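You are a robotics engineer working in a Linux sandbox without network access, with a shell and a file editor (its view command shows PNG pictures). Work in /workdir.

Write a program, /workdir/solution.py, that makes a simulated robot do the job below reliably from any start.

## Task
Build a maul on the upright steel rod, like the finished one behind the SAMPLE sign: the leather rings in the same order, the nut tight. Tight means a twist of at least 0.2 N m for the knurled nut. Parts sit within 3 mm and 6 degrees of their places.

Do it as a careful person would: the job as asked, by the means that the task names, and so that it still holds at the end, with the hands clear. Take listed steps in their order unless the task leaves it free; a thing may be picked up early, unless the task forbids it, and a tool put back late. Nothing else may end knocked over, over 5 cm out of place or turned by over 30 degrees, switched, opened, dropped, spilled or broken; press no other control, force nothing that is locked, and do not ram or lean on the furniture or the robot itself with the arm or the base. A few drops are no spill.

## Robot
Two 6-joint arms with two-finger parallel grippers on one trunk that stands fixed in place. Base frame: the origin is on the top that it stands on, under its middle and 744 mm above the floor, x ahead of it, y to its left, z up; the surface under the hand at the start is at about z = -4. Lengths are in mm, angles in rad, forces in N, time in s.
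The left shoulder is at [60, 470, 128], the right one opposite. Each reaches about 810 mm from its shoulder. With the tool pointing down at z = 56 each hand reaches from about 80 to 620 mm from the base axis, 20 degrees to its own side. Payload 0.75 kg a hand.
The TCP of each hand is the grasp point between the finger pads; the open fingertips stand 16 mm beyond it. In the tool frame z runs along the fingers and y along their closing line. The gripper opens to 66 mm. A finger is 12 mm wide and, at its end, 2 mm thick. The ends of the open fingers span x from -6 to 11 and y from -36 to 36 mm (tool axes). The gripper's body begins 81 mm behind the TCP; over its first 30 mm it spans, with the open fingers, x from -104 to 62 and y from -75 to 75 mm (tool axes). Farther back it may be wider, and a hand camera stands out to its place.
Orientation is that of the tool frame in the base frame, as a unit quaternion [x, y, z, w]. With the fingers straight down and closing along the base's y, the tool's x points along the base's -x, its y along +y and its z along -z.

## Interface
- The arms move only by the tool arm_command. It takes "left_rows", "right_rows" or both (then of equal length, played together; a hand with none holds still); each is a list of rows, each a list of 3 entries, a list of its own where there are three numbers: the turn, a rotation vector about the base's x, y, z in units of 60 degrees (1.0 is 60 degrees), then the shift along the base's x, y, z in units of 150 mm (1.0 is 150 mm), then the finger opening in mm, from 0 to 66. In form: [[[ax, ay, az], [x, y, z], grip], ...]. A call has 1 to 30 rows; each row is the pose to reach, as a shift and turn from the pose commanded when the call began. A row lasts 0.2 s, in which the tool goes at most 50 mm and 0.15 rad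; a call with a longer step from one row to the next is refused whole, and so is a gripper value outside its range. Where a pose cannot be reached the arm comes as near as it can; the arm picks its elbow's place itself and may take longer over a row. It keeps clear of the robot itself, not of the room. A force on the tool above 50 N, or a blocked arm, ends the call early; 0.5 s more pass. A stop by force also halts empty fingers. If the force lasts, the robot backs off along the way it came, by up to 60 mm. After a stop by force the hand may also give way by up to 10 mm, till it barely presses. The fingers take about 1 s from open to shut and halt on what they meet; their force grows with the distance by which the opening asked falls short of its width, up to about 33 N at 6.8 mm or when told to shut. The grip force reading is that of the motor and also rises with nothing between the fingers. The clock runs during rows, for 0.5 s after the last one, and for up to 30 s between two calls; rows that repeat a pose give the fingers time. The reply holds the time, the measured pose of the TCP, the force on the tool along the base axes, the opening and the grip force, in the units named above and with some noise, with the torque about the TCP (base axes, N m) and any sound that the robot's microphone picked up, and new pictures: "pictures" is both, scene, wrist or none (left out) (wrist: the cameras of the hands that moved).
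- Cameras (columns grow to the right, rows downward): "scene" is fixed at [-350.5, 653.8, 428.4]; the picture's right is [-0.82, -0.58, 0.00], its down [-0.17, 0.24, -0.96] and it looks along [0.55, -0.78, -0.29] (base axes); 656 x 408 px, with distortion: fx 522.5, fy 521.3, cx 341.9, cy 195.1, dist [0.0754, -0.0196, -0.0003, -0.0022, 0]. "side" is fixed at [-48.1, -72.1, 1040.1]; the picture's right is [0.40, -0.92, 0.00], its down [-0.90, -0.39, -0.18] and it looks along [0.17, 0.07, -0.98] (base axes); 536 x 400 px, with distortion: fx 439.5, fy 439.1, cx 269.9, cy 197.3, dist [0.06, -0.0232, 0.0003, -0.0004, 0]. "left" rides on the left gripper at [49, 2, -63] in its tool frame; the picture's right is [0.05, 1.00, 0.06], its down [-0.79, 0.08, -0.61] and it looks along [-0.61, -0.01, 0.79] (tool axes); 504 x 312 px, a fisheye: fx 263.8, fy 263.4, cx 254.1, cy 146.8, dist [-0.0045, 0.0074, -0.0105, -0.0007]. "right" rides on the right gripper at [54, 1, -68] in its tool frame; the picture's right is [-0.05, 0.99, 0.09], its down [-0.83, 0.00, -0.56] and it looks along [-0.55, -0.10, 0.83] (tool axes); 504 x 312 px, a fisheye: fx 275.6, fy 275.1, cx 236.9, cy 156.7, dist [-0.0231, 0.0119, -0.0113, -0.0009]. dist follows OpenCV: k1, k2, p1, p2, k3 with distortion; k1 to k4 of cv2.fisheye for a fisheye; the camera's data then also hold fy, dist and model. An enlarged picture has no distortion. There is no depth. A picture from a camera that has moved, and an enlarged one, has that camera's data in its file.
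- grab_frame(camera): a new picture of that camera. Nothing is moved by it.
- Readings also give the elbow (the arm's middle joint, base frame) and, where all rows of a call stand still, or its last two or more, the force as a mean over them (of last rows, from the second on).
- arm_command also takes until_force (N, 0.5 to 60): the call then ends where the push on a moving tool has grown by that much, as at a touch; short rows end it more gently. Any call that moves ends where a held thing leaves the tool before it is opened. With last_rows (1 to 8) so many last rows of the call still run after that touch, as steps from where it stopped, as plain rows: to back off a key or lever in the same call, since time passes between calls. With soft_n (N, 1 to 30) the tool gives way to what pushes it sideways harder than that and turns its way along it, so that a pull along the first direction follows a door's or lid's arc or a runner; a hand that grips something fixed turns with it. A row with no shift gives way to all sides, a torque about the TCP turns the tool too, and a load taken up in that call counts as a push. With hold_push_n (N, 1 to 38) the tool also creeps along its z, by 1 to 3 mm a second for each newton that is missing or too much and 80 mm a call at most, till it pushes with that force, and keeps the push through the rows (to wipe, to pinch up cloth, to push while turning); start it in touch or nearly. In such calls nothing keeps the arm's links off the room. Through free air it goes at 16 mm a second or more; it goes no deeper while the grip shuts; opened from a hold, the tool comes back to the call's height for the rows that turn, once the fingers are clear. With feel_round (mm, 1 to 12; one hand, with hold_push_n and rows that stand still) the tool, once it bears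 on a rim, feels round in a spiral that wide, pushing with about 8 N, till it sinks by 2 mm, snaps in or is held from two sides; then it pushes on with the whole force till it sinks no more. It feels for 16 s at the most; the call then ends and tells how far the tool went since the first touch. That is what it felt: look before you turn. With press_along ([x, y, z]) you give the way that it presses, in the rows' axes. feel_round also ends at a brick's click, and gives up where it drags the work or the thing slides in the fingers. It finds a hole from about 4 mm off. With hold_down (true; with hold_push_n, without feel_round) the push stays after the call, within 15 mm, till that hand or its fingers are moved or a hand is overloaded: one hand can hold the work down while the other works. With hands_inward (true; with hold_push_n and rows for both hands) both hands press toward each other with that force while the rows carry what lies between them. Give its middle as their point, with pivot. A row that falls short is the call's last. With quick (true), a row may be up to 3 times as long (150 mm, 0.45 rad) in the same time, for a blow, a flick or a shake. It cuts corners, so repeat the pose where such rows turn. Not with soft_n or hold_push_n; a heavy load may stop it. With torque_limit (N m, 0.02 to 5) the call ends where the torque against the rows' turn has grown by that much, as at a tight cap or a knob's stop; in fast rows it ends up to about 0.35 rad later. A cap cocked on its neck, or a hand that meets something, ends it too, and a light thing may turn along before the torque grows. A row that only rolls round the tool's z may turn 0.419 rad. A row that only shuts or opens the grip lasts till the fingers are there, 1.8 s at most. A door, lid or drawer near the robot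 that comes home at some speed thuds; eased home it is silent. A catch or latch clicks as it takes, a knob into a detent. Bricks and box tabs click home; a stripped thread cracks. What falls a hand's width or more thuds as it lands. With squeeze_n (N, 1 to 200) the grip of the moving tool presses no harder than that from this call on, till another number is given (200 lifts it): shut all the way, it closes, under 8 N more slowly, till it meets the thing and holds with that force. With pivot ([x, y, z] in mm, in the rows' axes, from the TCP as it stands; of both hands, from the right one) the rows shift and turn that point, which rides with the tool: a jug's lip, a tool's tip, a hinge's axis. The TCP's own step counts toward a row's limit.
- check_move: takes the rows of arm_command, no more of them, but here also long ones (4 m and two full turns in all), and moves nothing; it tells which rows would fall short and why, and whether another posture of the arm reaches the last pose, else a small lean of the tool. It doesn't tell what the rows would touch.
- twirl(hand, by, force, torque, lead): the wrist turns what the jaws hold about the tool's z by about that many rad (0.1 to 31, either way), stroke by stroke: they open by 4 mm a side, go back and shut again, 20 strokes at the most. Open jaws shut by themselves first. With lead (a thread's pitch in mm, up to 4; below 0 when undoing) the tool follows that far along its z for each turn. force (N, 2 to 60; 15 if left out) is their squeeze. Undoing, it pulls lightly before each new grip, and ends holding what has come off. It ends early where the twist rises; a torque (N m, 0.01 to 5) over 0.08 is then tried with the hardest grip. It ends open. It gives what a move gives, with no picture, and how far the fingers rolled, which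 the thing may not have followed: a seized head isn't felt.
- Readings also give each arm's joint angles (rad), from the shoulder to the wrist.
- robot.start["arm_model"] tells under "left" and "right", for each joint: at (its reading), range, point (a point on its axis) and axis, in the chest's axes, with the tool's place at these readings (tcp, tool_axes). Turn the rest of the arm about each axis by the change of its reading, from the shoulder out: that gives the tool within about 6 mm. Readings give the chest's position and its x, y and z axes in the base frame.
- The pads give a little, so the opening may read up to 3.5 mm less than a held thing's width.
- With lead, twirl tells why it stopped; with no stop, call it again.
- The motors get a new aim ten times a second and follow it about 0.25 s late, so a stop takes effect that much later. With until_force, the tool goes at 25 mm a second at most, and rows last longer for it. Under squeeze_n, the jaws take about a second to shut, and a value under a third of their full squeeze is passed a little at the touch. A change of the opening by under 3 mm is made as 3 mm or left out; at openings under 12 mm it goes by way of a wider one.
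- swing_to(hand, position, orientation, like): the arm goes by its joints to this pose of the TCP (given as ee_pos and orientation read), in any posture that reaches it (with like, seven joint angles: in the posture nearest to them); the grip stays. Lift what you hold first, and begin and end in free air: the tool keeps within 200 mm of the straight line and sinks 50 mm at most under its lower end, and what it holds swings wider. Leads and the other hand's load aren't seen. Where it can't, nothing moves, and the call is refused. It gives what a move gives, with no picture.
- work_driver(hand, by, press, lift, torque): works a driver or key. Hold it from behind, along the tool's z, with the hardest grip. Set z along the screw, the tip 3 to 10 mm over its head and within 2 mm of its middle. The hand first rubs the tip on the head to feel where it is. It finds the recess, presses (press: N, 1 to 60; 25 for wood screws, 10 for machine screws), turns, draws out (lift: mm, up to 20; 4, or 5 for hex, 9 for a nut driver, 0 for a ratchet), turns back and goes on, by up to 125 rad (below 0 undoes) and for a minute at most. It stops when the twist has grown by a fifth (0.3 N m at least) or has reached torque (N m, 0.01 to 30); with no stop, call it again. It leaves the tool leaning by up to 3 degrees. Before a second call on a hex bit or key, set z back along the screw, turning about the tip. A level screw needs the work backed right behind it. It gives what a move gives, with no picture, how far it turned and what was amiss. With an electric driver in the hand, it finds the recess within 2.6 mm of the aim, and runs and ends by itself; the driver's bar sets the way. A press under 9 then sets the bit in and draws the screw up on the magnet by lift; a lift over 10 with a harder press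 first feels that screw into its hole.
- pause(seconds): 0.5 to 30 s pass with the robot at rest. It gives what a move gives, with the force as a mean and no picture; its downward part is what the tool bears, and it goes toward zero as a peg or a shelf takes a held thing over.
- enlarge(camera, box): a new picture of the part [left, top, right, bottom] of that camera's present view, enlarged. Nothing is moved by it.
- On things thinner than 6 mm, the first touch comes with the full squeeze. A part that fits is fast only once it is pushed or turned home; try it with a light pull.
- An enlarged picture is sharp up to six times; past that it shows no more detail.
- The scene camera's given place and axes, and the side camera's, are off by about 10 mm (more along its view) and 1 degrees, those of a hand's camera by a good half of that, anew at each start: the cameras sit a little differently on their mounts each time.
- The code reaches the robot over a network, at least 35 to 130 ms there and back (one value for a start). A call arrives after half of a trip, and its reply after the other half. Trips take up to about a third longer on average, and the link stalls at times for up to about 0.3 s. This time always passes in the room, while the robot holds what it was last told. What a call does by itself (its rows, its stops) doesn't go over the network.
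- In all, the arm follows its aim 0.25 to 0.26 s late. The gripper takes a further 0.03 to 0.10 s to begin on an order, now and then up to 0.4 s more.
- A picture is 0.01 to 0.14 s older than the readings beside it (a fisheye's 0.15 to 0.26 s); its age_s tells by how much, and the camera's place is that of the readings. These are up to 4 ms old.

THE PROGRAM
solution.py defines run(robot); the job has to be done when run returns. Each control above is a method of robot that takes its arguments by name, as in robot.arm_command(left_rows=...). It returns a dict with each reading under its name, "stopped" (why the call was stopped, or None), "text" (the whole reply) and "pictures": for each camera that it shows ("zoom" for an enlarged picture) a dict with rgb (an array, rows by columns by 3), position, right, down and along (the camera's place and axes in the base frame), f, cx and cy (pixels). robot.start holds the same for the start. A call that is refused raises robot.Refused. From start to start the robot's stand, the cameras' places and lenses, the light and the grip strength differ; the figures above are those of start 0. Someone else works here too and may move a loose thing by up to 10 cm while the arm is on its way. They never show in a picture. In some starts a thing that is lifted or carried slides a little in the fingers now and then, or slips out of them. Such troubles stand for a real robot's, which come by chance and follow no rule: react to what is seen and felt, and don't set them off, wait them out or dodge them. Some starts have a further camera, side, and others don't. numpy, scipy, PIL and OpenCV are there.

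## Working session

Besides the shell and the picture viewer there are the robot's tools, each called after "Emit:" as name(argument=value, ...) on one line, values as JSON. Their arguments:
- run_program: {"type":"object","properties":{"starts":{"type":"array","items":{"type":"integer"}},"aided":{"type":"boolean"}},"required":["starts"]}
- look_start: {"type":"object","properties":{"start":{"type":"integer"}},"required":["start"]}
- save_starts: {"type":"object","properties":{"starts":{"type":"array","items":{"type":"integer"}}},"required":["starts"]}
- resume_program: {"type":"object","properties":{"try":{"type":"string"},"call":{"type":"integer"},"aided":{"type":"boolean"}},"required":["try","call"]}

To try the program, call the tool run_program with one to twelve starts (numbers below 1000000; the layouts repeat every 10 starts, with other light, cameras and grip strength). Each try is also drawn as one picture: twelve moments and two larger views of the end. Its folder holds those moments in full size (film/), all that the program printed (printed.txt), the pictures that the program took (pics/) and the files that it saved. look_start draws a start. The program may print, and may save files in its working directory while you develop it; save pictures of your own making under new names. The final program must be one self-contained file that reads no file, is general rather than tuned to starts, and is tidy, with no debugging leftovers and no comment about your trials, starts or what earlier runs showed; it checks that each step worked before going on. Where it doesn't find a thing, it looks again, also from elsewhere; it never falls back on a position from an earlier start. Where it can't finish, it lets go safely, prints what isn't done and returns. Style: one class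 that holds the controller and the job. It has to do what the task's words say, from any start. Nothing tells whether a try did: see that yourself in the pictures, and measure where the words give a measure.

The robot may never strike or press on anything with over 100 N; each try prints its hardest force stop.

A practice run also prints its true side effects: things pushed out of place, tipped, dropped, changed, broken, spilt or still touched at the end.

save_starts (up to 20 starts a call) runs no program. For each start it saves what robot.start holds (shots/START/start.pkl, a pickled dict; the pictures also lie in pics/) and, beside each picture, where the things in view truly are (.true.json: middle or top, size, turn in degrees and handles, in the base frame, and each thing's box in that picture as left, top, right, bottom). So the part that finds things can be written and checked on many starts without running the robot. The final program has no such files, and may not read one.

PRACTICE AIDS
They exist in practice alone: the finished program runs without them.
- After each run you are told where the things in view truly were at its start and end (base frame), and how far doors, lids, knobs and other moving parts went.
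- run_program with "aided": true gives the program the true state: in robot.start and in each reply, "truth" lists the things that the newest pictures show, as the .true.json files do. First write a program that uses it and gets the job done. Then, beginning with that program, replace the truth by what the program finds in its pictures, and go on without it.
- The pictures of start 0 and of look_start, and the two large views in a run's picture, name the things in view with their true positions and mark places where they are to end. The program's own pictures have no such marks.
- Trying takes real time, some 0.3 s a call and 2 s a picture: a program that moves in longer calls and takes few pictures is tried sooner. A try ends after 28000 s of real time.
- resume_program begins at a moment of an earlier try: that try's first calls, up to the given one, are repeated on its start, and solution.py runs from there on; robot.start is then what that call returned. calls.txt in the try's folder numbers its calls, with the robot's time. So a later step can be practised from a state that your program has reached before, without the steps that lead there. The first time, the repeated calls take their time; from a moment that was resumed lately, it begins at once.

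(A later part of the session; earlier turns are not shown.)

Emit:
run_program(starts=[100,101,102,103,104,105,106,107,108,109,114,118])

```text
start 100: the program ran to its end; ended at 784 s after 688 calls; force stops 0; side effects: none; picture: runs/022_start100/film.png
truly, at the start (base frame, mm): maul head middle [141.0, -193.0, 42.0], turned 124.0 degrees; brass collar middle [56.0, -152.0, 13.0], turned -1.0 degrees; black leather ring middle [208.0, 119.0, 11.0], turned -89.0 degrees; tan leather ring middle [281.0, 106.0, 11.0], turned 172.0 degrees; undyed leather ring middle [307.0, 233.0, 11.0], turned -13.0 degrees; undyed leather ring middle [154.0, 214.0, 11.0], turned 173.0 degrees; tan leather ring middle [226.0, 258.0, 11.0], turned 93.0 degrees; black leather ring middle [140.0, 129.0, 11.0], turned -125.0 degrees; tan leather ring middle [174.0, 271.0, 11.0], turned 37.0 degrees; tan leather ring middle [230.0, 171.0, 11.0], turned 113.0 degrees; black leather ring middle [296.0, 172.0, 11.0], turned -70.0 degrees; steel pommel middle [82.0, -81.0, 10.0], turned -57.0 degrees; knurled nut middle [142.0, -120.0, 13.0], turned 61.0 degrees; finished maul middle [274.0, -76.0, 120.0], turned -105.0 degrees; maul rod middle [134.0, 27.0, 118.0], turned -105.0 degrees; maul job board middle [206.0, 7.0, 12.0], turned -105.0 degrees
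truly, at the end (base frame, mm): maul head middle [134.0, 27.0, 50.0], turned 127.0 degrees; brass collar middle [135.0, 27.0, 95.0], turned 14.0 degrees; black leather ring middle [134.0, 26.0, 202.0], turned -100.0 degrees; tan leather ring middle [135.0, 27.0, 190.0], turned 124.0 degrees; undyed leather ring middle [135.0, 26.0, 132.0], turned -42.0 degrees; undyed leather ring middle [134.0, 26.0, 144.0], turned 172.0 degrees; tan leather ring middle [134.0, 27.0, 155.0], turned 73.0 degrees; black leather ring middle [134.0, 27.0, 109.0], turned -120.0 degrees; tan leather ring middle [135.0, 27.0, 121.0], turned -6.0 degrees; tan leather ring middle [135.0, 27.0, 178.0], turned 99.0 degrees; black leather ring middle [135.0, 27.0, 167.0], turned -137.0 degrees; steel pommel middle [134.0, 26.0, 212.0], turned -104.0 degrees; knurled nut middle [134.0, 27.0, 225.0], turned -50.0 degrees; blue flannel middle [293.0, 441.0, 16.0], its own corners [[337.0, 421.0, -4.0], [270.0, 367.0, 4.0], [189.0, 416.0, -2.0], [327.0, 534.0, -4.0]], 23% lying open; granite stamping slab middle [331.0, -534.0, 21.0], turned -98.0 degrees; finished maul middle [274.0, -77.0, 120.0], turned -105.0 degrees
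The maul is built and its nut is tight.

start 101: the program ran to its end; ended at 1025 s after 1920 calls; force stops 0; side effects: none; picture: runs/022_start101/film.png
truly, at the start (base frame, mm): maul head middle [179.0, -224.0, 45.0], turned -32.0 degrees; brass collar middle [124.0, -179.0, 16.0], turned 166.0 degrees; black leather ring middle [179.0, 191.0, 14.0], turned 114.0 degrees; tan leather ring middle [183.0, 255.0, 14.0], turned -137.0 degrees; undyed leather ring middle [323.0, 232.0, 14.0], turned 64.0 degrees; undyed leather ring middle [299.0, 95.0, 14.0], turned 161.0 degrees; tan leather ring middle [255.0, 228.0, 14.0], turned -89.0 degrees; black leather ring middle [156.0, 131.0, 14.0], turned 118.0 degrees; tan leather ring middle [255.0, 154.0, 14.0], turned -61.0 degrees; tan leather ring middle [230.0, 93.0, 14.0], turned 69.0 degrees; black leather ring middle [305.0, 144.0, 14.0], turned 46.0 degrees; steel pommel middle [138.0, -98.0, 13.0], turned -163.0 degrees; knurled nut middle [181.0, -136.0, 16.0], turned 31.0 degrees; finished maul middle [309.0, -86.0, 124.0], turned -101.0 degrees; maul rod middle [160.0, 8.0, 123.0], turned -101.0 degrees; maul job board middle [234.0, -6.0, 15.0], turned -101.0 degrees
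truly, at the end (base frame, mm): maul head middle [179.0, -224.0, 45.0], turned -32.0 degrees; brass collar middle [124.0, -179.0, 16.0], turned 166.0 degrees; black leather ring middle [179.0, 191.0, 14.0], turned 114.0 degrees; tan leather ring middle [183.0, 255.0, 14.0], turned -137.0 degrees; undyed leather ring middle [323.0, 232.0, 14.0], turned 64.0 degrees; undyed leather ring middle [299.0, 95.0, 14.0], turned 161.0 degrees; tan leather ring middle [255.0, 228.0, 14.0], turned -89.0 degrees; black leather ring middle [156.0, 131.0, 14.0], turned 118.0 degrees; tan leather ring middle [255.0, 154.0, 14.0], turned -61.0 degrees; tan leather ring middle [230.0, 93.0, 14.0], turned 69.0 degrees; black leather ring middle [305.0, 144.0, 14.0], turned 46.0 degrees; steel pommel middle [138.0, -98.0, 13.0], turned -163.0 degrees; knurled nut middle [181.0, -136.0, 16.0], turned 31.0 degrees; blue flannel middle [288.0, 432.0, 18.0], its own corners [[334.0, 416.0, -1.0], [271.0, 357.0, 7.0], [187.0, 400.0, 0.0], [316.0, 527.0, -1.0]], 23% lying open; finished maul middle [309.0, -86.0, 124.0], turned -101.0 degrees; granite stamping slab middle [388.0, -532.0, 23.0], turned -94.0 degrees
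Setback: a part was not found.
Setback: a part was not found.
Setback: a part was not found.
Setback: a part was not found.
Setback: a part was not found.
Not done: 13 parts are missing on the rod, and the nut is not known to be tight.

start 102: the program ran to its end; ended at 721 s after 665 calls; force stops 0; side effects: none; picture: runs/022_start102/film.png
truly, at the start (base frame, mm): maul head middle [156.0, -271.0, 34.0], turned -123.0 degrees; brass collar middle [83.0, -237.0, 8.0], turned -144.0 degrees; black leather ring middle [156.0, 29.0, 6.0], turned 125.0 degrees; tan leather ring middle [207.0, 17.0, 6.0], turned 59.0 degrees; undyed leather ring middle [237.0, 134.0, 6.0], turned -137.0 degrees; undyed leather ring middle [274.0, 50.0, 6.0], turned 46.0 degrees; tan leather ring middle [291.0, 90.0, 6.0], turned 23.0 degrees; black leather ring middle [164.0, 81.0, 6.0], turned 48.0 degrees; tan leather ring middle [216.0, 87.0, 6.0], turned 59.0 degrees; tan leather ring middle [273.0, -9.0, 6.0], turned -79.0 degrees; black leather ring middle [170.0, 134.0, 6.0], turned -43.0 degrees; steel pommel middle [99.0, -187.0, 5.0], turned 142.0 degrees; knurled nut middle [168.0, -173.0, 8.0], turned 100.0 degrees; finished maul middle [275.0, -162.0, 103.0], turned -102.0 degrees; blue flannel middle [273.0, 347.0, 12.0], its own corners [[319.0, 330.0, -8.0], [254.0, 272.0, 1.0], [171.0, 317.0, -6.0], [303.0, 442.0, -8.0]], 23% lying open; maul rod middle [145.0, -77.0, 102.0], turned -102.0 degrees
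truly, at the end (base frame, mm): maul head middle [145.0, -77.0, 41.0], turned -118.0 degrees; brass collar middle [145.0, -76.0, 81.0], turned -143.0 degrees; black leather ring middle [145.0, -77.0, 177.0], turned 109.0 degrees; tan leather ring middle [145.0, -77.0, 166.0], turned -19.0 degrees; undyed leather ring middle [145.0, -76.0, 125.0], turned -142.0 degrees; undyed leather ring middle [145.0, -76.0, 114.0], turned 14.0 degrees; tan leather ring middle [145.0, -76.0, 104.0], turned 6.0 degrees; black leather ring middle [145.0, -77.0, 145.0], turned -7.0 degrees; tan leather ring middle [145.0, -76.0, 156.0], turned 37.0 degrees; tan leather ring middle [145.0, -77.0, 135.0], turned -111.0 degrees; black leather ring middle [145.0, -76.0, 94.0], turned -33.0 degrees; steel pommel middle [145.0, -77.0, 186.0], turned 130.0 degrees; knurled nut middle [145.0, -77.0, 197.0], turned -88.0 degrees; blue flannel middle [273.0, 347.0, 12.0], its own corners [[319.0, 330.0, -8.0], [254.0, 272.0, 1.0], [171.0, 317.0, -6.0], [303.0, 442.0, -8.0]], 23% lying open; finished maul middle [275.0, -162.0, 103.0], turned -102.0 degrees; maul rod middle [145.0, -77.0, 102.0], turned -105.0 degrees
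The maul is built and its nut is tight.

start 103: the program ran to its end; ended at 531 s after 536 calls; force stops 0; side effects: none; picture: runs/022_start103/film.png
truly, at the start (base frame, mm): maul head middle [222.0, -178.0, 44.0], turned -96.0 degrees; brass collar middle [130.0, -121.0, 14.0], turned -27.0 degrees; black leather ring middle [269.0, 222.0, 12.0], turned 160.0 degrees; tan leather ring middle [342.0, 258.0, 12.0], turned -105.0 degrees; undyed leather ring middle [339.0, 202.0, 12.0], turned 125.0 degrees; undyed leather ring middle [218.0, 230.0, 12.0], turned -64.0 degrees; tan leather ring middle [332.0, 142.0, 12.0], turned -156.0 degrees; black leather ring middle [269.0, 308.0, 12.0], turned 108.0 degrees; tan leather ring middle [201.0, 302.0, 12.0], turned -112.0 degrees; tan leather ring middle [190.0, 166.0, 12.0], turned -57.0 degrees; black leather ring middle [270.0, 169.0, 12.0], turned 50.0 degrees; steel pommel middle [156.0, -53.0, 11.0], turned -151.0 degrees; knurled nut middle [230.0, -56.0, 14.0], turned -168.0 degrees; finished maul middle [343.0, -30.0, 123.0], turned -100.0 degrees; maul rod middle [193.0, 62.0, 121.0], turned -100.0 degrees; maul job board middle [267.0, 49.0, 13.0], turned -100.0 degrees
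truly, at the end (base frame, mm): maul head middle [193.0, 62.0, 52.0], turned -81.0 degrees; brass collar middle [194.0, 62.0, 98.0], turned -16.0 degrees; black leather ring middle [193.0, 61.0, 171.0], turned 153.0 degrees; tan leather ring middle [193.0, 62.0, 124.0], turned -126.0 degrees; undyed leather ring middle [193.0, 62.0, 147.0], turned 81.0 degrees; undyed leather ring middle [193.0, 62.0, 135.0], turned -95.0 degrees; tan leather ring middle [193.0, 62.0, 159.0], turned 167.0 degrees; black leather ring middle [193.0, 62.0, 112.0], turned 59.0 degrees; tan leather ring middle [194.0, 62.0, 183.0], turned -104.0 degrees; tan leather ring middle [190.0, 166.0, 12.0], turned -57.0 degrees; black leather ring middle [270.0, 169.0, 12.0], turned 50.0 degrees; steel pommel middle [156.0, -53.0, 11.0], turned -151.0 degrees; knurled nut middle [230.0, -56.0, 14.0], turned -168.0 degrees; blue flannel middle [318.0, 488.0, 17.0], its own corners [[364.0, 472.0, -3.0], [301.0, 412.0, 5.0], [216.0, 455.0, -1.0], [344.0, 583.0, -3.0]], 23% lying open; maul rod middle [193.0, 62.0, 121.0], turned -100.0 degrees; granite stamping slab middle [435.0, -481.0, 22.0], turned -96.0 degrees
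Setback: the ring is no longer where it was.
Setback: the ring is no longer where it was.
Setback: the ring is no longer where it was.
Setback: the ring is no longer where it was.
Setback: the ring is no longer where it was.
Setback: the ring is no longer where it was.
Setback: the ring is no longer where it was.
Not done: 4 parts are missing on the rod, and the nut is not known to be tight.

start 104: the program ran to its end; ended at 780 s after 711 calls; force stops 0; side effects: none; picture: runs/022_start104/film.png
truly, at the start (base frame, mm): maul head middle [134.0, -293.0, 40.0], turned -75.0 degrees; brass collar middle [88.0, -251.0, 12.0], turned -170.0 degrees; black leather ring middle [195.0, 15.0, 10.0], turned 42.0 degrees; tan leather ring middle [140.0, 46.0, 10.0], turned 79.0 degrees; undyed leather ring middle [222.0, 156.0, 10.0], turned -102.0 degrees; undyed leather ring middle [219.0, 66.0, 10.0], turned 91.0 degrees; tan leather ring middle [297.0, 124.0, 10.0], turned 136.0 degrees; black leather ring middle [287.0, 70.0, 10.0], turned 59.0 degrees; tan leather ring middle [158.0, 91.0, 10.0], turned 42.0 degrees; tan leather ring middle [161.0, 182.0, 10.0], turned -100.0 degrees; black leather ring middle [256.0, -13.0, 10.0], turned 75.0 degrees; steel pommel middle [71.0, -178.0, 9.0], turned 172.0 degrees; knurled nut middle [172.0, -194.0, 12.0], turned 17.0 degrees; finished maul middle [269.0, -169.0, 118.0], turned -103.0 degrees; maul rod middle [128.0, -71.0, 116.0], turned -103.0 degrees; maul job board middle [199.0, -88.0, 11.0], turned -103.0 degrees
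truly, at the end (base frame, mm): maul head middle [128.0, -71.0, 49.0], turned -67.0 degrees; brass collar middle [128.0, -70.0, 93.0], turned -140.0 degrees; black leather ring middle [127.0, -71.0, 164.0], turned 13.0 degrees; tan leather ring middle [128.0, -71.0, 187.0], turned 78.0 degrees; undyed leather ring middle [128.0, -71.0, 130.0], turned -120.0 degrees; undyed leather ring middle [128.0, -71.0, 141.0], turned 57.0 degrees; tan leather ring middle [128.0, -70.0, 153.0], turned 120.0 degrees; black leather ring middle [128.0, -71.0, 107.0], turned 60.0 degrees; tan leather ring middle [128.0, -70.0, 176.0], turned 42.0 degrees; tan leather ring middle [128.0, -71.0, 118.0], turned -100.0 degrees; black leather ring middle [128.0, -71.0, 199.0], turned 51.0 degrees; steel pommel middle [128.0, -71.0, 209.0], turned -178.0 degrees; knurled nut middle [128.0, -71.0, 222.0], turned -35.0 degrees; finished maul middle [269.0, -170.0, 118.0], turned -103.0 degrees; blue flannel middle [275.0, 348.0, 15.0], its own corners [[320.0, 329.0, -5.0], [253.0, 273.0, 3.0], [172.0, 320.0, -3.0], [307.0, 441.0, -5.0]], 23% lying open; maul rod middle [128.0, -71.0, 116.0], turned -106.0 degrees
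Setback: the right hand was stopped: stopped in row 7 (right hand): the held thing left the tool; the commanded pose is now the measured one.
The maul is built and its nut is tight.

start 105: the program ran to its end; ended at 818 s after 682 calls; force stops 0; side effects: none; picture: runs/022_start105/film.png
truly, at the start (base frame, mm): maul head middle [207.0, -216.0, 41.0], turned 106.0 degrees; brass collar middle [115.0, -178.0, 13.0], turned -137.0 degrees; black leather ring middle [173.0, 254.0, 11.0], turned -138.0 degrees; tan leather ring middle [292.0, 89.0, 11.0], turned 30.0 degrees; undyed leather ring middle [237.0, 132.0, 11.0], turned 91.0 degrees; undyed leather ring middle [241.0, 226.0, 11.0], turned -112.0 degrees; tan leather ring middle [170.0, 157.0, 11.0], turned 27.0 degrees; black leather ring middle [161.0, 96.0, 11.0], turned -115.0 degrees; tan leather ring middle [303.0, 149.0, 11.0], turned 84.0 degrees; tan leather ring middle [220.0, 89.0, 11.0], turned 18.0 degrees; black leather ring middle [318.0, 203.0, 11.0], turned -148.0 degrees; steel pommel middle [109.0, -88.0, 10.0], turned 67.0 degrees; knurled nut middle [199.0, -103.0, 13.0], turned -42.0 degrees; finished maul middle [301.0, -88.0, 117.0], turned -101.0 degrees; maul rod middle [158.0, 2.0, 115.0], turned -101.0 degrees; maul job board middle [228.0, -12.0, 12.0], turned -101.0 degrees
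truly, at the end (base frame, mm): maul head middle [158.0, 1.0, 49.0], turned 120.0 degrees; brass collar middle [159.0, 2.0, 93.0], turned -114.0 degrees; black leather ring middle [158.0, 2.0, 106.0], turned -140.0 degrees; tan leather ring middle [159.0, 2.0, 174.0], turned 18.0 degrees; undyed leather ring middle [158.0, 2.0, 140.0], turned 86.0 degrees; undyed leather ring middle [159.0, 2.0, 129.0], turned -112.0 degrees; tan leather ring middle [159.0, 2.0, 118.0], turned 31.0 degrees; black leather ring middle [159.0, 2.0, 196.0], turned -118.0 degrees; tan leather ring middle [159.0, 2.0, 151.0], turned 85.0 degrees; tan leather ring middle [159.0, 2.0, 185.0], turned 46.0 degrees; black leather ring middle [158.0, 2.0, 163.0], turned -168.0 degrees; steel pommel middle [159.0, 2.0, 207.0], turned 85.0 degrees; knurled nut middle [158.0, 2.0, 219.0], turned -68.0 degrees; blue flannel middle [284.0, 427.0, 16.0], its own corners [[330.0, 410.0, -3.0], [266.0, 351.0, 5.0], [183.0, 395.0, -2.0], [312.0, 522.0, -3.0]], 23% lying open; finished maul middle [301.0, -89.0, 117.0], turned -101.0 degrees; granite stamping slab middle [403.0, -564.0, 21.0], turned -104.0 degrees
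The maul is built and its nut is tight.

start 106: the program ran to its end; ended at 763 s after 1636 calls; force stops 0; side effects: none; picture: runs/022_start106/film.png
truly, at the start (base frame, mm): maul head middle [165.0, -283.0, 34.0], turned -171.0 degrees; brass collar middle [102.0, -245.0, 7.0], turned 158.0 degrees; black leather ring middle [236.0, 123.0, 5.0], turned 98.0 degrees; tan leather ring middle [160.0, 148.0, 5.0], turned 144.0 degrees; undyed leather ring middle [291.0, 141.0, 5.0], turned 23.0 degrees; undyed leather ring middle [271.0, 6.0, 5.0], turned 12.0 degrees; tan leather ring middle [222.0, 63.0, 5.0], turned 152.0 degrees; black leather ring middle [213.0, 11.0, 5.0], turned -135.0 degrees; tan leather ring middle [290.0, 52.0, 5.0], turned -95.0 degrees; tan leather ring middle [147.0, 100.0, 5.0], turned -61.0 degrees; black leather ring middle [149.0, 38.0, 5.0], turned 167.0 degrees; steel pommel middle [89.0, -168.0, 4.0], turned -87.0 degrees; knurled nut middle [168.0, -175.0, 7.0], turned -172.0 degrees; finished maul middle [274.0, -159.0, 106.0], turned -102.0 degrees; maul rod middle [140.0, -70.0, 105.0], turned -102.0 degrees; blue flannel middle [273.0, 353.0, 11.0], its own corners [[318.0, 335.0, -9.0], [253.0, 278.0, -1.0], [171.0, 323.0, -7.0], [303.0, 447.0, -9.0]], 23% lying open
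truly, at the end (base frame, mm): maul head middle [229.0, -298.0, 25.0], turned -105.0 degrees; brass collar middle [102.0, -245.0, 7.0], turned 158.0 degrees; black leather ring middle [236.0, 123.0, 5.0], turned 98.0 degrees; tan leather ring middle [160.0, 148.0, 5.0], turned 144.0 degrees; undyed leather ring middle [291.0, 141.0, 5.0], turned 23.0 degrees; undyed leather ring middle [271.0, 6.0, 5.0], turned 12.0 degrees; tan leather ring middle [222.0, 63.0, 5.0], turned 152.0 degrees; black leather ring middle [213.0, 11.0, 5.0], turned -135.0 degrees; tan leather ring middle [289.0, 52.0, 5.0], turned -95.0 degrees; tan leather ring middle [147.0, 100.0, 5.0], turned -61.0 degrees; black leather ring middle [149.0, 38.0, 5.0], turned 167.0 degrees; steel pommel middle [89.0, -168.0, 4.0], turned -87.0 degrees; knurled nut middle [168.0, -175.0, 7.0], turned -172.0 degrees; finished maul middle [274.0, -159.0, 106.0], turned -102.0 degrees; blue flannel middle [273.0, 353.0, 11.0], its own corners [[318.0, 335.0, -9.0], [253.0, 278.0, -1.0], [171.0, 323.0, -7.0], [303.0, 447.0, -9.0]], 23% lying open; maul rod middle [140.0, -70.0, 105.0], turned -102.0 degrees
Setback: the right hand was stopped: stopped in row 11 (right hand): the held thing left the tool; the commanded pose is now the measured one.
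Setback: a part was not found.
Setback: a part was not found.
Setback: a part was not found.
Setback: a part was not found.
Not done: 13 parts are missing on the rod, and the nut is not known to be tight.

start 107: the program ran to its end; ended at 755 s after 652 calls; force stops 0; side effects: none; picture: runs/022_start107/film.png
truly, at the start (base frame, mm): maul head middle [242.0, -164.0, 39.0], turned 62.0 degrees; brass collar middle [147.0, -128.0, 10.0], turned 119.0 degrees; black leather ring middle [269.0, 206.0, 8.0], turned 38.0 degrees; tan leather ring middle [209.0, 316.0, 8.0], turned 146.0 degrees; undyed leather ring middle [205.0, 170.0, 8.0], turned 100.0 degrees; undyed leather ring middle [268.0, 305.0, 8.0], turned 47.0 degrees; tan leather ring middle [363.0, 283.0, 8.0], turned 177.0 degrees; black leather ring middle [333.0, 133.0, 8.0], turned -10.0 degrees; tan leather ring middle [340.0, 225.0, 8.0], turned -7.0 degrees; tan leather ring middle [197.0, 253.0, 8.0], turned -140.0 degrees; black leather ring middle [258.0, 158.0, 8.0], turned 38.0 degrees; steel pommel middle [150.0, -38.0, 7.0], turned -170.0 degrees; knurled nut middle [219.0, -73.0, 10.0], turned 166.0 degrees; blue flannel middle [320.0, 492.0, 12.0], its own corners [[366.0, 476.0, -7.0], [303.0, 416.0, 1.0], [219.0, 459.0, -5.0], [347.0, 587.0, -7.0]], 23% lying open; granite stamping slab middle [456.0, -461.0, 17.0], turned -111.0 degrees; maul rod middle [195.0, 66.0, 116.0], turned -100.0 degrees
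truly, at the end (base frame, mm): maul head middle [196.0, 65.0, 48.0], turned 75.0 degrees; brass collar middle [195.0, 67.0, 93.0], turned 144.0 degrees; black leather ring middle [195.0, 66.0, 107.0], turned 46.0 degrees; tan leather ring middle [195.0, 66.0, 154.0], turned 161.0 degrees; undyed leather ring middle [195.0, 66.0, 142.0], turned 59.0 degrees; undyed leather ring middle [195.0, 66.0, 130.0], turned -20.0 degrees; tan leather ring middle [195.0, 66.0, 119.0], turned 160.0 degrees; black leather ring middle [195.0, 66.0, 166.0], turned -49.0 degrees; tan leather ring middle [195.0, 66.0, 189.0], turned -15.0 degrees; tan leather ring middle [195.0, 66.0, 177.0], turned -129.0 degrees; black leather ring middle [196.0, 66.0, 201.0], turned 45.0 degrees; steel pommel middle [195.0, 67.0, 211.0], turned -167.0 degrees; knurled nut middle [195.0, 66.0, 224.0], turned 133.0 degrees; blue flannel middle [320.0, 492.0, 12.0], its own corners [[366.0, 476.0, -7.0], [303.0, 416.0, 1.0], [219.0, 459.0, -5.0], [347.0, 587.0, -7.0]], 23% lying open; maul rod middle [195.0, 66.0, 116.0], turned -103.0 degrees; granite stamping slab middle [456.0, -461.0, 17.0], turned -111.0 degrees
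The maul is built and its nut is tight.

start 108: the program ran to its end; ended at 761 s after 686 calls; force stops 0; side effects: none; picture: runs/022_start108/film.png
truly, at the start (base frame, mm): maul head middle [147.0, -290.0, 33.0], turned 140.0 degrees; brass collar middle [91.0, -239.0, 7.0], turned 28.0 degrees; black leather ring middle [221.0, 61.0, 5.0], turned -8.0 degrees; tan leather ring middle [135.0, 25.0, 5.0], turned -13.0 degrees; undyed leather ring middle [266.0, 34.0, 5.0], turned -23.0 degrees; undyed leather ring middle [244.0, 98.0, 5.0], turned 113.0 degrees; tan leather ring middle [182.0, 125.0, 5.0], turned 139.0 degrees; black leather ring middle [294.0, 82.0, 5.0], turned 116.0 degrees; tan leather ring middle [205.0, 5.0, 5.0], turned 7.0 degrees; tan leather ring middle [263.0, -16.0, 5.0], turned -67.0 degrees; black leather ring middle [160.0, 73.0, 5.0], turned 162.0 degrees; steel pommel middle [88.0, -180.0, 4.0], turned -60.0 degrees; knurled nut middle [157.0, -196.0, 7.0], turned -65.0 degrees; finished maul middle [256.0, -172.0, 102.0], turned -105.0 degrees; blue flannel middle [281.0, 337.0, 11.0], its own corners [[325.0, 317.0, -8.0], [258.0, 263.0, 0.0], [177.0, 312.0, -7.0], [315.0, 429.0, -8.0]], 23% lying open; maul rod middle [130.0, -80.0, 101.0], turned -105.0 degrees
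truly, at the end (base frame, mm): maul head middle [131.0, -80.0, 40.0], turned 152.0 degrees; brass collar middle [130.0, -79.0, 80.0], turned 36.0 degrees; black leather ring middle [131.0, -79.0, 176.0], turned -16.0 degrees; tan leather ring middle [130.0, -79.0, 134.0], turned -7.0 degrees; undyed leather ring middle [130.0, -79.0, 124.0], turned -18.0 degrees; undyed leather ring middle [130.0, -80.0, 114.0], turned 102.0 degrees; tan leather ring middle [130.0, -80.0, 103.0], turned 151.0 degrees; black leather ring middle [130.0, -79.0, 145.0], turned 101.0 degrees; tan leather ring middle [130.0, -79.0, 155.0], turned 4.0 degrees; tan leather ring middle [130.0, -79.0, 165.0], turned -79.0 degrees; black leather ring middle [130.0, -79.0, 93.0], turned 165.0 degrees; steel pommel middle [131.0, -79.0, 185.0], turned -60.0 degrees; knurled nut middle [130.0, -80.0, 196.0], turned 161.0 degrees; finished maul middle [256.0, -172.0, 103.0], turned -105.0 degrees; blue flannel middle [281.0, 337.0, 11.0], its own corners [[325.0, 317.0, -8.0], [258.0, 263.0, 0.0], [177.0, 312.0, -7.0], [315.0, 429.0, -8.0]], 23% lying open; maul rod middle [130.0, -80.0, 101.0], turned -107.0 degrees
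The maul is built and its nut is tight.

start 109: the program ran to its end; ended at 798 s after 685 calls; force stops 0; side effects: none; picture: runs/022_start109/film.png
truly, at the start (base frame, mm): maul head middle [163.0, -272.0, 35.0], turned 85.0 degrees; brass collar middle [93.0, -241.0, 10.0], turned 23.0 degrees; black leather ring middle [221.0, 50.0, 8.0], turned -17.0 degrees; tan leather ring middle [285.0, 111.0, 8.0], turned 114.0 degrees; undyed leather ring middle [144.0, 56.0, 8.0], turned -114.0 degrees; undyed leather ring middle [127.0, -8.0, 8.0], turned 106.0 degrees; tan leather ring middle [178.0, 123.0, 8.0], turned -167.0 degrees; black leather ring middle [262.0, -19.0, 8.0], turned -145.0 degrees; tan leather ring middle [276.0, 48.0, 8.0], turned 152.0 degrees; tan leather ring middle [207.0, -1.0, 8.0], turned 5.0 degrees; black leather ring middle [228.0, 105.0, 8.0], turned -71.0 degrees; steel pommel middle [82.0, -168.0, 7.0], turned -139.0 degrees; knurled nut middle [154.0, -204.0, 10.0], turned -36.0 degrees; finished maul middle [259.0, -165.0, 104.0], turned -104.0 degrees; glue bottle middle [353.0, -375.0, 82.0], turned 158.0 degrees; maul rod middle [134.0, -76.0, 103.0], turned -104.0 degrees
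truly, at the end (base frame, mm): maul head middle [134.0, -76.0, 43.0], turned 97.0 degrees; brass collar middle [134.0, -76.0, 82.0], turned 29.0 degrees; black leather ring middle [134.0, -76.0, 95.0], turned -36.0 degrees; tan leather ring middle [134.0, -76.0, 105.0], turned 83.0 degrees; undyed leather ring middle [134.0, -76.0, 115.0], turned -123.0 degrees; undyed leather ring middle [134.0, -75.0, 125.0], turned 147.0 degrees; tan leather ring middle [133.0, -76.0, 136.0], turned -167.0 degrees; black leather ring middle [134.0, -76.0, 146.0], turned -120.0 degrees; tan leather ring middle [134.0, -76.0, 156.0], turned 126.0 degrees; tan leather ring middle [134.0, -76.0, 166.0], turned -12.0 degrees; black leather ring middle [134.0, -76.0, 177.0], turned -83.0 degrees; steel pommel middle [134.0, -76.0, 186.0], turned -125.0 degrees; knurled nut middle [134.0, -76.0, 197.0], turned 84.0 degrees; glue bottle middle [353.0, -375.0, 82.0], turned 158.0 degrees; finished maul middle [259.0, -164.0, 104.0], turned -104.0 degrees; blue flannel middle [275.0, 344.0, 14.0], its own corners [[320.0, 325.0, -5.0], [253.0, 269.0, 3.0], [172.0, 317.0, -3.0], [308.0, 437.0, -5.0]], 23% lying open
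Setback: the ring is no longer where it was.
The maul is built and its nut is tight.

start 114: the program ran to its end; ended at 802 s after 718 calls; force stops 0; side effects: none; picture: runs/022_start114/film.png
truly, at the start (base frame, mm): maul head middle [134.0, -293.0, 40.0], turned -76.0 degrees; brass collar middle [88.0, -251.0, 12.0], turned -170.0 degrees; black leather ring middle [195.0, 15.0, 10.0], turned 42.0 degrees; tan leather ring middle [140.0, 46.0, 10.0], turned 79.0 degrees; undyed leather ring middle [222.0, 156.0, 10.0], turned -103.0 degrees; undyed leather ring middle [219.0, 66.0, 10.0], turned 91.0 degrees; tan leather ring middle [297.0, 124.0, 10.0], turned 136.0 degrees; black leather ring middle [287.0, 70.0, 10.0], turned 59.0 degrees; tan leather ring middle [158.0, 91.0, 10.0], turned 42.0 degrees; tan leather ring middle [161.0, 182.0, 10.0], turned -100.0 degrees; black leather ring middle [256.0, -13.0, 10.0], turned 75.0 degrees; steel pommel middle [70.0, -178.0, 9.0], turned 172.0 degrees; knurled nut middle [172.0, -194.0, 12.0], turned 17.0 degrees; finished maul middle [269.0, -170.0, 118.0], turned -104.0 degrees; maul rod middle [128.0, -71.0, 116.0], turned -104.0 degrees; maul job board middle [199.0, -88.0, 11.0], turned -104.0 degrees
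truly, at the end (base frame, mm): maul head middle [127.0, -71.0, 49.0], turned -68.0 degrees; brass collar middle [128.0, -71.0, 93.0], turned -148.0 degrees; black leather ring middle [128.0, -71.0, 164.0], turned -1.0 degrees; tan leather ring middle [128.0, -72.0, 187.0], turned 85.0 degrees; undyed leather ring middle [128.0, -70.0, 130.0], turned -112.0 degrees; undyed leather ring middle [128.0, -70.0, 141.0], turned 57.0 degrees; tan leather ring middle [128.0, -71.0, 153.0], turned 120.0 degrees; black leather ring middle [128.0, -72.0, 107.0], turned 61.0 degrees; tan leather ring middle [128.0, -71.0, 176.0], turned 44.0 degrees; tan leather ring middle [128.0, -71.0, 118.0], turned -100.0 degrees; black leather ring middle [128.0, -71.0, 199.0], turned 57.0 degrees; steel pommel middle [129.0, -71.0, 209.0], turned -171.0 degrees; knurled nut middle [128.0, -71.0, 222.0], turned -67.0 degrees; finished maul middle [269.0, -170.0, 118.0], turned -104.0 degrees; blue flannel middle [275.0, 347.0, 15.0], its own corners [[320.0, 329.0, -5.0], [254.0, 273.0, 3.0], [172.0, 320.0, -3.0], [307.0, 441.0, -5.0]], 23% lying open; maul rod middle [128.0, -71.0, 116.0], turned -106.0 degrees
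The maul is built and its nut is tight.

start 118: the program ran to its end; ended at 736 s after 697 calls; force stops 0; side effects: none; picture: runs/022_start118/film.png
truly, at the start (base frame, mm): maul head middle [147.0, -290.0, 33.0], turned 140.0 degrees; brass collar middle [91.0, -239.0, 7.0], turned 28.0 degrees; black leather ring middle [221.0, 61.0, 5.0], turned -8.0 degrees; tan leather ring middle [135.0, 25.0, 5.0], turned -13.0 degrees; undyed leather ring middle [266.0, 34.0, 5.0], turned -23.0 degrees; undyed leather ring middle [244.0, 98.0, 5.0], turned 113.0 degrees; tan leather ring middle [182.0, 125.0, 5.0], turned 139.0 degrees; black leather ring middle [294.0, 82.0, 5.0], turned 116.0 degrees; tan leather ring middle [205.0, 5.0, 5.0], turned 7.0 degrees; tan leather ring middle [263.0, -16.0, 5.0], turned -67.0 degrees; black leather ring middle [160.0, 73.0, 5.0], turned 162.0 degrees; steel pommel middle [88.0, -180.0, 4.0], turned -60.0 degrees; knurled nut middle [157.0, -196.0, 7.0], turned -65.0 degrees; blue flannel middle [281.0, 337.0, 11.0], its own corners [[325.0, 317.0, -8.0], [258.0, 263.0, 0.0], [177.0, 312.0, -7.0], [315.0, 429.0, -8.0]], 23% lying open; finished maul middle [256.0, -172.0, 102.0], turned -105.0 degrees; granite stamping slab middle [333.0, -638.0, 16.0], turned -94.0 degrees
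truly, at the end (base frame, mm): maul head middle [131.0, -80.0, 40.0], turned 153.0 degrees; brass collar middle [131.0, -80.0, 80.0], turned 34.0 degrees; black leather ring middle [130.0, -79.0, 176.0], turned -16.0 degrees; tan leather ring middle [130.0, -80.0, 103.0], turned -7.0 degrees; undyed leather ring middle [130.0, -80.0, 124.0], turned -77.0 degrees; undyed leather ring middle [131.0, -79.0, 113.0], turned 103.0 degrees; tan leather ring middle [130.0, -79.0, 165.0], turned 124.0 degrees; black leather ring middle [130.0, -80.0, 145.0], turned 100.0 degrees; tan leather ring middle [130.0, -79.0, 134.0], turned 7.0 degrees; tan leather ring middle [130.0, -80.0, 155.0], turned -91.0 degrees; black leather ring middle [131.0, -80.0, 93.0], turned 165.0 degrees; steel pommel middle [130.0, -80.0, 185.0], turned -61.0 degrees; knurled nut middle [130.0, -80.0, 196.0], turned 138.0 degrees; finished maul middle [258.0, -174.0, 103.0], turned -106.0 degrees; blue flannel middle [281.0, 337.0, 11.0], its own corners [[325.0, 317.0, -8.0], [258.0, 263.0, 0.0], [177.0, 312.0, -7.0], [315.0, 429.0, -8.0]], 23% lying open; maul rod middle [130.0, -80.0, 101.0], turned -107.0 degrees
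Setback: the ring has slipped.
The maul is built and its nut is tight.
```

```bash
cd /workdir; head -60 runs/022_start101/dbg.txt | cut -c1-260
```

```text
[0 0] STEP clear_away 0 attempt 0 real 0
[2 8] STEP fit_mount 0 attempt 0 real 6
[3 8] STEP survey 0 attempt 0 real 10
[20 11] scan left r1.36 r1.41 r1.38 n1.36 r1.31 r1.26 r1.24 s1.38 things 8
[37 18] scan left r1.36 r1.35 r1.37 r1.35 r1.30 r1.30 r1.22 s1.31 things 9
[54 28] scan left r1.38 r1.35 r1.31 r1.30 r1.27 c1.19 r1.24 s1.21 things 10
[73 36] scan left p1.24 r1.38 r1.42 r1.48 r1.40 r1.18 r1.40 r1.36 s1.39 r1.38 things 12
[91 43] scan left r1.46 r1.39 r1.41 r1.17 r1.43 c1.21 r1.39 r1.38 r1.36 things 12
[109 50] scan left r1.46 r1.43 r1.41 r1.43 c1.20 r1.44 r1.41 r1.36 s1.39 things 12
[109 50] STEP find_tip 0 attempt 0 real 168
[111 58]  sight find_tip tip OK d [ 1.82 -2.74 -1.15] sup 0.95 seen 1.00 score 0.59 tilt 0.0 
[113 61]  sight find_tip tip OK d [-1.11  0.13 -0.39] sup 0.92 seen 1.00 score 0.60 tilt 0.0 
[115 66]  sight find_tip tip OK d [ 1.21 -0.05 -0.62] sup 0.93 seen 1.00 score 0.53 tilt 0.0 
[117 68]  sight find_tip tip OK d [ 0.49 -0.23 -0.88] sup 0.84 seen 1.00 score 0.50 tilt 0.0 
[119 73]  sight find_tip tip OK d [-0.36 -0.49 -0.46] sup 0.97 seen 1.00 score 0.57 tilt 0.0 
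[121 76]  sight find_tip tip OK d [ 0.15 -0.38 -0.3 ] sup 0.92 seen 1.00 score 0.58 tilt 0.0 
[121 76] STEP fit_mount 0 attempt 0 real 193
[122 76] STEP survey 0 attempt 0 real 194
[142 82] scan right c1.20 r1.36 r1.34 r1.27 p1.22 r1.39 n1.46 s1.39 r1.30 r1.37 things 10
[158 91] scan right h1.40 n1.41 p1.24 c1.41 r1.32 r1.15 s1.42 things 12
[175 102] scan right h1.42 r1.41 r1.40 c1.19 c1.39 n1.34 p1.23 r1.34 things 12
[194 110] scan right p1.24 r1.31 c1.33 n1.39 h1.39 r1.37 s1.44 r1.36 r1.33 r1.36 things 13
[211 118] scan right p1.20 h1.36 c1.33 r1.39 n1.36 r1.36 s1.44 r1.33 things 13
[225 125] scan right h1.33 p1.23 c1.38 n1.22 s1.41 things 13
[225 125] STEP find_tip 0 attempt 0 real 354
[227 132]  sight find_tip tip OK d [-0.67  1.91  0.52] sup 0.94 seen 1.00 score 0.58 tilt 0.0 
[229 135]  sight find_tip tip OK d [ 0.36  0.06 -0.01] sup 0.86 seen 1.00 score 0.55 tilt 0.0 
[231 140]  sight find_tip tip OK d [-0.74  0.36 -0.32] sup 0.95 seen 1.00 score 0.55 tilt 0.0 
[233 143]  sight find_tip tip OK d [-0.38  0.36  0.11] sup 0.97 seen 1.00 score 0.65 tilt 0.0 
[235 147]  sight find_tip tip OK d [ 0.37 -0.02 -0.16] sup 0.93 seen 1.00 score 0.63 tilt 0.0 
[237 150]  sight find_tip tip OK d [-0.3  -0.17 -0.2 ] sup 0.93 seen 1.00 score 0.60 tilt 0.0 
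[237 150] STEP read_sample 0 attempt 0 real 380
[237 150] board 6.4 scale 1.0720 tip [163.93   9.72] ring(232,96)x6 nut(186,-134)x6 ring(258,157)x6 ring(159,133)x6 stand(163,10)x10 ring(256,231)x6 head(185,-221)x5 ring(181,194)x6 ring(185,257)x4 collar(129,-177)x5 ring(307,147)x6 pommel(142,-96)x6 collar(32
[237 150] left err [-0.1   0.31 -0.01 -1.67 -0.42 -1.49] lat med/max 0.16 4.75 tip lat [0.08 0.11 0.31 0.14 0.11 0.05] range [0.95 0.65 0.59 0.52 0.5  0.38]
[237 150] right err [ 0.48  0.01 -0.43  0.38 -2.76  1.73] lat med/max 0.2 0.72 tip lat [0.13 0.09 0.06 0.28 0.19 0.29] range [ 0.17  0.26  0.45  0.19  0.24 -0.08]
[240 162]  sight read_sample nut OK d [ 3.29 -0.99  1.02] sup 0.86 seen 1.00 score 0.54 tilt 0.0 
[243 165]  sight read_sample nut OK d [-0.44  0.1   0.14] sup 0.89 seen 1.00 score 0.51 tilt 0.0 
[246 169]  sight read_sample nut OK d [0.2  0.05 0.06] sup 0.82 seen 1.00 score 0.55 tilt 0.0 
[264 172] scan left r1.34 r1.37 r1.37 n1.36 r1.28 r1.22 r1.24 s1.33 things 14
[282 179] scan left r1.35 r1.34 r1.33 r1.37 r1.25 r1.32 r1.20 n1.40 s1.38 things 14
[300 187] scan left r1.32 r1.33 r1.37 r1.39 p1.28 r1.28 r1.30 s1.37 r1.20 things 14
[317 194] scan left r1.36 r1.38 r1.34 n1.40 r1.24 r1.28 r1.25 s1.33 things 14
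[335 201] scan left r1.37 r1.35 r1.35 r1.33 r1.32 r1.22 r1.23 n1.37 s1.34 things 14
[352 210] scan left r1.34 r1.34 r1.37 r1.38 p1.27 r1.29 r1.28 s1.37 things 14
[374 219] scan right c1.15 r1.37 r1.40 r1.40 c1.46 p1.18 r1.40 n1.41 r1.34 h1.28 r1.34 s1.39 things 14
[389 226] scan right c1.17 c1.45 n1.37 p1.23 h1.41 s1.33 things 14
[406 234] scan right n1.37 h1.44 c1.37 c1.18 p1.25 r1.39 r1.31 r1.39 things 14
[420 244] scan left r1.38 r1.32 r1.32 r1.27 things 14
[436 250] scan left r1.37 r1.38 r1.36 c1.41 n1.39 r1.24 h1.43 things 14
[455 260] scan right c1.37 n1.40 r1.37 r1.40 r1.40 r1.40 r1.38 h1.45 r1.32 things 14
[470 267] scan right r1.37 r1.41 r1.36 r1.40 r1.34 s1.39 things 14
[483 275] scan right n1.39 c1.41 p1.26 r1.33 things 14
[503 283] scan left r1.39 r1.43 r1.39 r1.42 r1.18 r1.38 n1.39 r1.36 s1.37 r1.35 things 15
[517 290] scan left r1.34 r1.33 r1.26 r1.31 s1.37 things 14
[532 298] scan left r1.36 r1.38 r1.36 r1.31 r1.38 r1.34 things 14
[550 306] scan right r1.36 h1.42 p1.22 c1.38 n1.38 r1.35 r1.33 s1.42 things 14
[562 312] scan right h1.39 c1.37 n1.40 things 14
[574 320] scan right c1.26 h1.41 r1.33 things 14
[574 320] SETBACK RuntimeError('a part was not found') ['f', 'read_sample', 'read_sample', 'search']
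[574 320] STEP read_sample 0 attempt 1 real 751
```

```bash
cd /workdir && grep -n "board\|sample\|SETBACK\|plan\|sight pick" runs/022_start103/dbg.txt | cut -c1-330
```

```text
30:[236 128] STEP read_sample 0 attempt 0 real 363
31:[236 128] board 5.7 scale 1.0714 tip [188.56  62.22] collar(128,-122)x3 ring(186,166)x6 ring(214,230)x6 ring(334,261)x2 ring(326,145)x4 stand(188,62)x10 head(220,-178)x6 ring(332,204)x2 ring(265,168)x6 nut(224,-55)x2 ring(198,302)x4 ring(265,221)x6 ring(265,308)x5 pommel(151,-52)x2
34:[239 139]  sight read_sample nut OK d [2.46 2.04 1.74] sup 0.83 seen 1.00 score 0.58 tilt 0.0 
35:[242 142]  sight read_sample nut OK d [-0.56  0.73 -0.07] sup 0.87 seen 1.00 score 0.52 tilt 0.0 
36:[245 145]  sight read_sample nut OK d [ 0.64 -0.32 -0.68] sup 0.85 seen 1.00 score 0.52 tilt 0.0 
37:[246 145] sample [338.42 -31.28] [0.18 0.03 3.98] [0.76 0.11 4.36] [0.41 0.23 4.92] [0.47 0.27 4.83] [0.92 0.26 4.03] [0.19 0.03 3.78] [0.8  0.15 4.27] [0.92 0.25 3.98] [0.19 0.03 3.68]
39:[246 145] plan 0 head [ 220.42 -177.73] ('right', 61, 76, 'lean 30 merit 17.6') 2.4s
40:[249 153]  sight pick head OK d [-0.03  0.5  -0.57] sup 0.97 seen 0.84 score 0.60 tilt 0.0 
42:[251 155]  sight pick head OK d [-0.04  0.1   0.59] sup 1.00 seen 0.83 score 0.51 tilt 0.0 
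44:[253 157]  sight pick head OK d [0.12 0.15 0.07] sup 1.00 seen 0.88 score 0.49 tilt 0.0 
52:[272 187] plan 1 collar [ 127.5 -121.9] ('right', 64, 76, 'lean 30 merit 15.4') 0.4s
53:[274 192]  sight pick collar OK d [1.06 0.68 0.51] sup 0.98 seen 1.00 score 0.58 tilt 0.0 
55:[276 193]  sight pick collar OK d [0.09 0.08 0.44] sup 0.97 seen 1.00 score 0.61 tilt 0.0 
57:[279 196]  sight pick collar OK d [0.11 0.01 0.3 ] sup 0.98 seen 1.00 score 0.53 tilt 0.0 
66:[298 223] plan 2 ring [265.48 307.64] ('left', -23, -72, 'lean 30 merit 18.1') 2.2s
67:[301 234]  sight pick ring OK d [ 1.03 -0.2  -1.13] sup 0.93 seen 1.00 score 0.67 tilt 0.0 [0.23 0.02 3.64]
69:[303 236]  sight pick ring OK d [0.01 0.06 0.61] sup 0.93 seen 1.00 score 0.66 tilt 0.0 [0.2  0.03 3.96]
71:[305 237]  sight pick ring OK d [ 0.21 -0.1   0.36] sup 0.95 seen 1.00 score 0.65 tilt 0.0 [0.18 0.03 4.06]
80:[324 265] plan 3 ring [333.97 260.78] ('left', -52, -72, 'lean 30 merit 18.2') 3.3s
81:[326 273]  sight pick ring OK d [ 4.51 -4.03 -0.72] sup 0.89 seen 1.00 score 0.70 tilt 0.0 [0.81 0.17 4.16]
83:[328 275]  sight pick ring OK d [0.08 0.32 0.8 ] sup 0.93 seen 1.00 score 0.70 tilt 0.0 [0.73 0.09 4.15]
85:[330 276]  sight pick ring OK d [-0.1  -0.17 -0.17] sup 0.96 seen 1.00 score 0.68 tilt 0.0 [0.7  0.08 4.27]
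94:[348 302] plan 4 ring [214.36 229.69] ('left', -42, -72, 'lean 30 merit 16.6') 2.0s
95:[350 308]  sight pick ring OK d [ 0.86 -0.12 -0.21] sup 0.94 seen 1.00 score 0.71 tilt 0.0 [0.43 0.24 4.87]
97:[352 310]  sight pick ring OK d [ 0.54 -0.22 -0.19] sup 0.97 seen 1.00 score 0.70 tilt 0.0 [0.46 0.21 4.62]
99:[354 311]  sight pick ring OK d [-0.17  0.01  0.28] sup 0.98 seen 1.00 score 0.66 tilt 0.0 [0.42 0.22 4.82]
108:[371 336] plan 5 ring [331.91 203.79] ('left', -29, -72, 'lean 30 merit 16.1') 0.7s
109:[373 341]  sight pick ring OK d [ 3.32 -2.89  0.07] sup 0.92 seen 1.00 score 0.73 tilt 0.0 [0.45 0.23 4.76]
111:[375 343]  sight pick ring OK d [ 0.45 -0.17  0.18] sup 0.98 seen 1.00 score 0.68 tilt 0.0 [0.46 0.2  4.61]
113:[377 344]  sight pick ring OK d [-0.09  0.29 -0.21] sup 0.96 seen 1.00 score 0.67 tilt 0.0 [0.43 0.21 4.55]
122:[395 370] plan 6 ring [198.11 302.29] ('left', -81, -72, 'lean 30 merit 17.9') 1.8s
123:[397 377]  sight pick ring OK d [ 0.27 -0.82 -1.09] sup 0.91 seen 1.00 score 0.67 tilt 0.0 [0.56 0.05 4.5 ]
124:[397 377] SETBACK RuntimeError('the ring is no longer where it was') ['f', 'add_part', 'pick']
126:[397 377] plan 6 ring [185.57 166.31] ('left', -83, -72, 'lean 30 merit 16.3') 1.5s
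127:[399 383]  sight pick ring OK d [ 0.59 -0.37 -0.51] sup 0.88 seen 1.00 score 0.72 tilt 0.0 [0.66 0.09 4.4 ]
128:[399 383] SETBACK RuntimeError('the ring is no longer where it was') ['f', 'add_part', 'pick']
130:[399 383] plan 6 ring [325.57 144.52] ('left', -36, -72, 'lean 30 merit 15.8') 0.8s
131:[401 389]  sight pick ring OK d [ 2.6  -2.76 -0.35] sup 0.95 seen 1.00 score 0.69 tilt 0.0 [0.84 0.18 4.03]
133:[403 391]  sight pick ring OK d [ 0.36 -0.09  0.4 ] sup 0.96 seen 1.00 score 0.68 tilt 0.0 [0.74 0.12 4.09]
135:[405 393]  sight pick ring OK d [-0.19 -0.05 -0.24] sup 0.98 seen 1.00 score 0.65 tilt 0.0 [0.68 0.07 4.09]
144:[421 415] plan 7 ring [264.52 221.25] ('left', -66, -72, 'lean 30 merit 17.4') 1.4s
145:[423 421]  sight pick ring OK d [ 0.37 -0.57 -0.44] sup 0.91 seen 1.00 score 0.67 tilt 0.0 [0.19 0.03 3.87]
147:[425 422]  sight pick ring OK d [ 0.38 -0.06  0.42] sup 0.95 seen 1.00 score 0.62 tilt 0.0 [0.18 0.03 4.06]
149:[427 424]  sight pick ring OK d [ 0.05  0.1  -0.01] sup 0.93 seen 1.00 score 0.63 tilt 0.0 [0.17 0.03 4.23]
159:[456 449] plan 8 ring [198.35 303.67] ('left', -80, -72, 'lean 30 merit 18.0') 1.3s
160:[458 457]  sight pick ring OK d [-0.03 -2.14 -0.87] sup 0.94 seen 1.00 score 0.67 tilt 0.0 [0.57 0.06 4.5 ]
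162:[460 458]  sight pick ring OK d [0.23 0.01 0.46] sup 0.97 seen 1.00 score 0.63 tilt 0.0 [0.47 0.05 4.44]
164:[462 460]  sight pick ring OK d [-0.07 -0.03  0.15] sup 0.99 seen 1.00 score 0.64 tilt 0.0 [0.42 0.04 4.76]
173:[477 481] plan 9 ring [185.89 167.41] ('left', -82, -72, 'lean 30 merit 16.3') 0.7s
174:[479 486]  sight pick ring OK d [ 0.18 -1.74 -0.46] sup 0.90 seen 1.00 score 0.72 tilt 0.0 [0.66 0.1  4.39]
175:[479 486] SETBACK RuntimeError('the ring is no longer where it was') ['f', 'add_part', 'pick']
178:[491 489] plan 9 ring [185.54 166.34] ('left', -83, -72, 'lean 30 merit 16.3') 0.9s
179:[493 496]  sight pick ring OK d [ 0.56 -0.77 -0.6 ] sup 0.90 seen 1.00 score 0.72 tilt 0.0 [0.66 0.09 4.42]
180:[493 496] SETBACK RuntimeError('the ring is no longer where it was') ['f', 'add_part', 'pick']
183:[505 500] plan 9 ring [185.31 166.65] ('left', -83, -72, 'lean 30 merit 16.3') 0.7s
184:[507 506]  sight pick ring OK d [ 0.84 -0.92 -1.02] sup 0.89 seen 1.00 score 0.72 tilt 0.0 [0.65 0.08 4.39]
185:[507 506] SETBACK RuntimeError('the ring is no longer where it was') ['f', 'add_part', 'pick']
188:[519 510] plan 9 ring [185.34 166.41] ('left', -83, -72, 'lean 30 merit 16.3') 0.6s
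189:[521 517]  sight pick ring OK d [ 0.78 -0.84 -0.2 ] sup 0.89 seen 1.00 score 0.70 tilt 0.0 [0.66 0.09 4.46]
190:[521 517] SETBACK RuntimeError('the ring is no longer where it was') ['f', 'add_part', 'pick']
193:[533 520] plan 9 ring [185.24 166.13] ('left', -83, -72, 'lean 30 merit 16.3') 0.8s
194:[535 527]  sight pick ring OK d [ 0.87 -0.36 -0.68] sup 0.89 seen 1.00 score 0.72 tilt 0.0 [0.64 0.1  4.46]
195:[535 527] SETBACK RuntimeError('the ring is no longer where it was') ['f', 'add_part', 'pick']
```

```bash
cd /workdir && sed -n "$(grep -n 'STEP add_part' runs/022_start106/dbg.txt | head -1 | cut -d: -f1),+22p" runs/022_start106/dbg.txt | cut -c1-260
```

```text
[266 163] STEP add_part 0 attempt 0 real 403
[266 163] plan 0 head [ 161.65 -284.74] ('right', 61, 79, 'lean 30 merit 19.7') 1.9s
[269 171]  sight pick head OK d [-0.21  0.07 -0.95] sup 0.94 seen 0.82 score 0.59 tilt 0.0 
[270 172]  settle 1 [ 0.73 -0.49 -1.39] F [-0.5 -1.2  2.1]
[271 172]  sight pick head OK d [0.13 0.19 0.34] sup 0.92 seen 0.82 score 0.51 tilt 0.0 
[272 174]  settle 1 [0.34 0.21 0.24] F [ 0.6 -1.   2.7]
[273 174]  sight pick head OK d [0.43 0.36 0.66] sup 0.93 seen 0.88 score 0.52 tilt 0.0 
[276 177]  sight measure_hold head OK d [-0.41 -0.79  0.35] sup 1.00 seen 0.74 score 0.46 tilt 0.4 
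[276 177]  hold [-5.76 -0.02 -0.62] change deg [-0.4  -0.1   0.23] mm [ 0.6  -0.02 -0.75] open 48.4 w 49.2
[277 181] STOPPED stopped in row 11 (right hand): the held thing left the tool; the commanded pose is now the measured one
[277 181] TEXT heard: thud | stopped in row 11 (right hand): the held thing left the tool; the commanded pose is now the measured one
[277 181] SETBACK RuntimeError('the right hand was stopped: stopped in row 11 (right hand): the held thing left the tool; the commanded pose is now the measured one') ['f', 'add_part', 'thread', 'aim', 'travel', 'move', 'play']
[279 184] STEP add_part 0 attempt 1 real 425
[299 186] scan right r1.31 r1.31 p1.20 r1.36 n1.42 r1.33 c1.45 r1.30 r1.27 r1.35 s1.33 things 13
[312 193] scan right r1.34 p1.27 c1.50 n1.41 things 13
[330 200] scan right r1.34 r1.32 r1.39 p1.21 r1.38 c1.38 n1.37 r1.34 r1.31 things 13
[350 209] scan left r1.37 r1.35 r1.28 r1.31 r1.32 r1.30 p1.18 r1.26 s1.36 r1.28 things 13
[369 216] scan left r1.31 r1.33 r1.34 r1.33 r1.33 r1.33 r1.18 r1.24 r1.21 s1.33 things 13
[390 225] scan left r1.31 r1.33 r1.33 r1.36 p1.21 r1.28 r1.26 r1.19 r1.21 r1.21 s1.34 things 13
[412 234] scan right r1.35 r1.36 r1.36 p1.22 r1.33 n1.41 c1.43 r1.33 r1.22 r1.35 r1.34 s1.36 things 13
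[427 241] scan right r1.31 p1.29 n1.41 c1.50 r1.40 s1.25 things 13
[445 248] scan right r1.34 r1.32 r1.40 p1.21 c1.39 r1.39 n1.42 r1.28 r1.35 things 13
[462 255] scan right r1.35 r1.30 r1.36 r1.37 r1.35 r1.31 r1.31 s1.36 things 13
```

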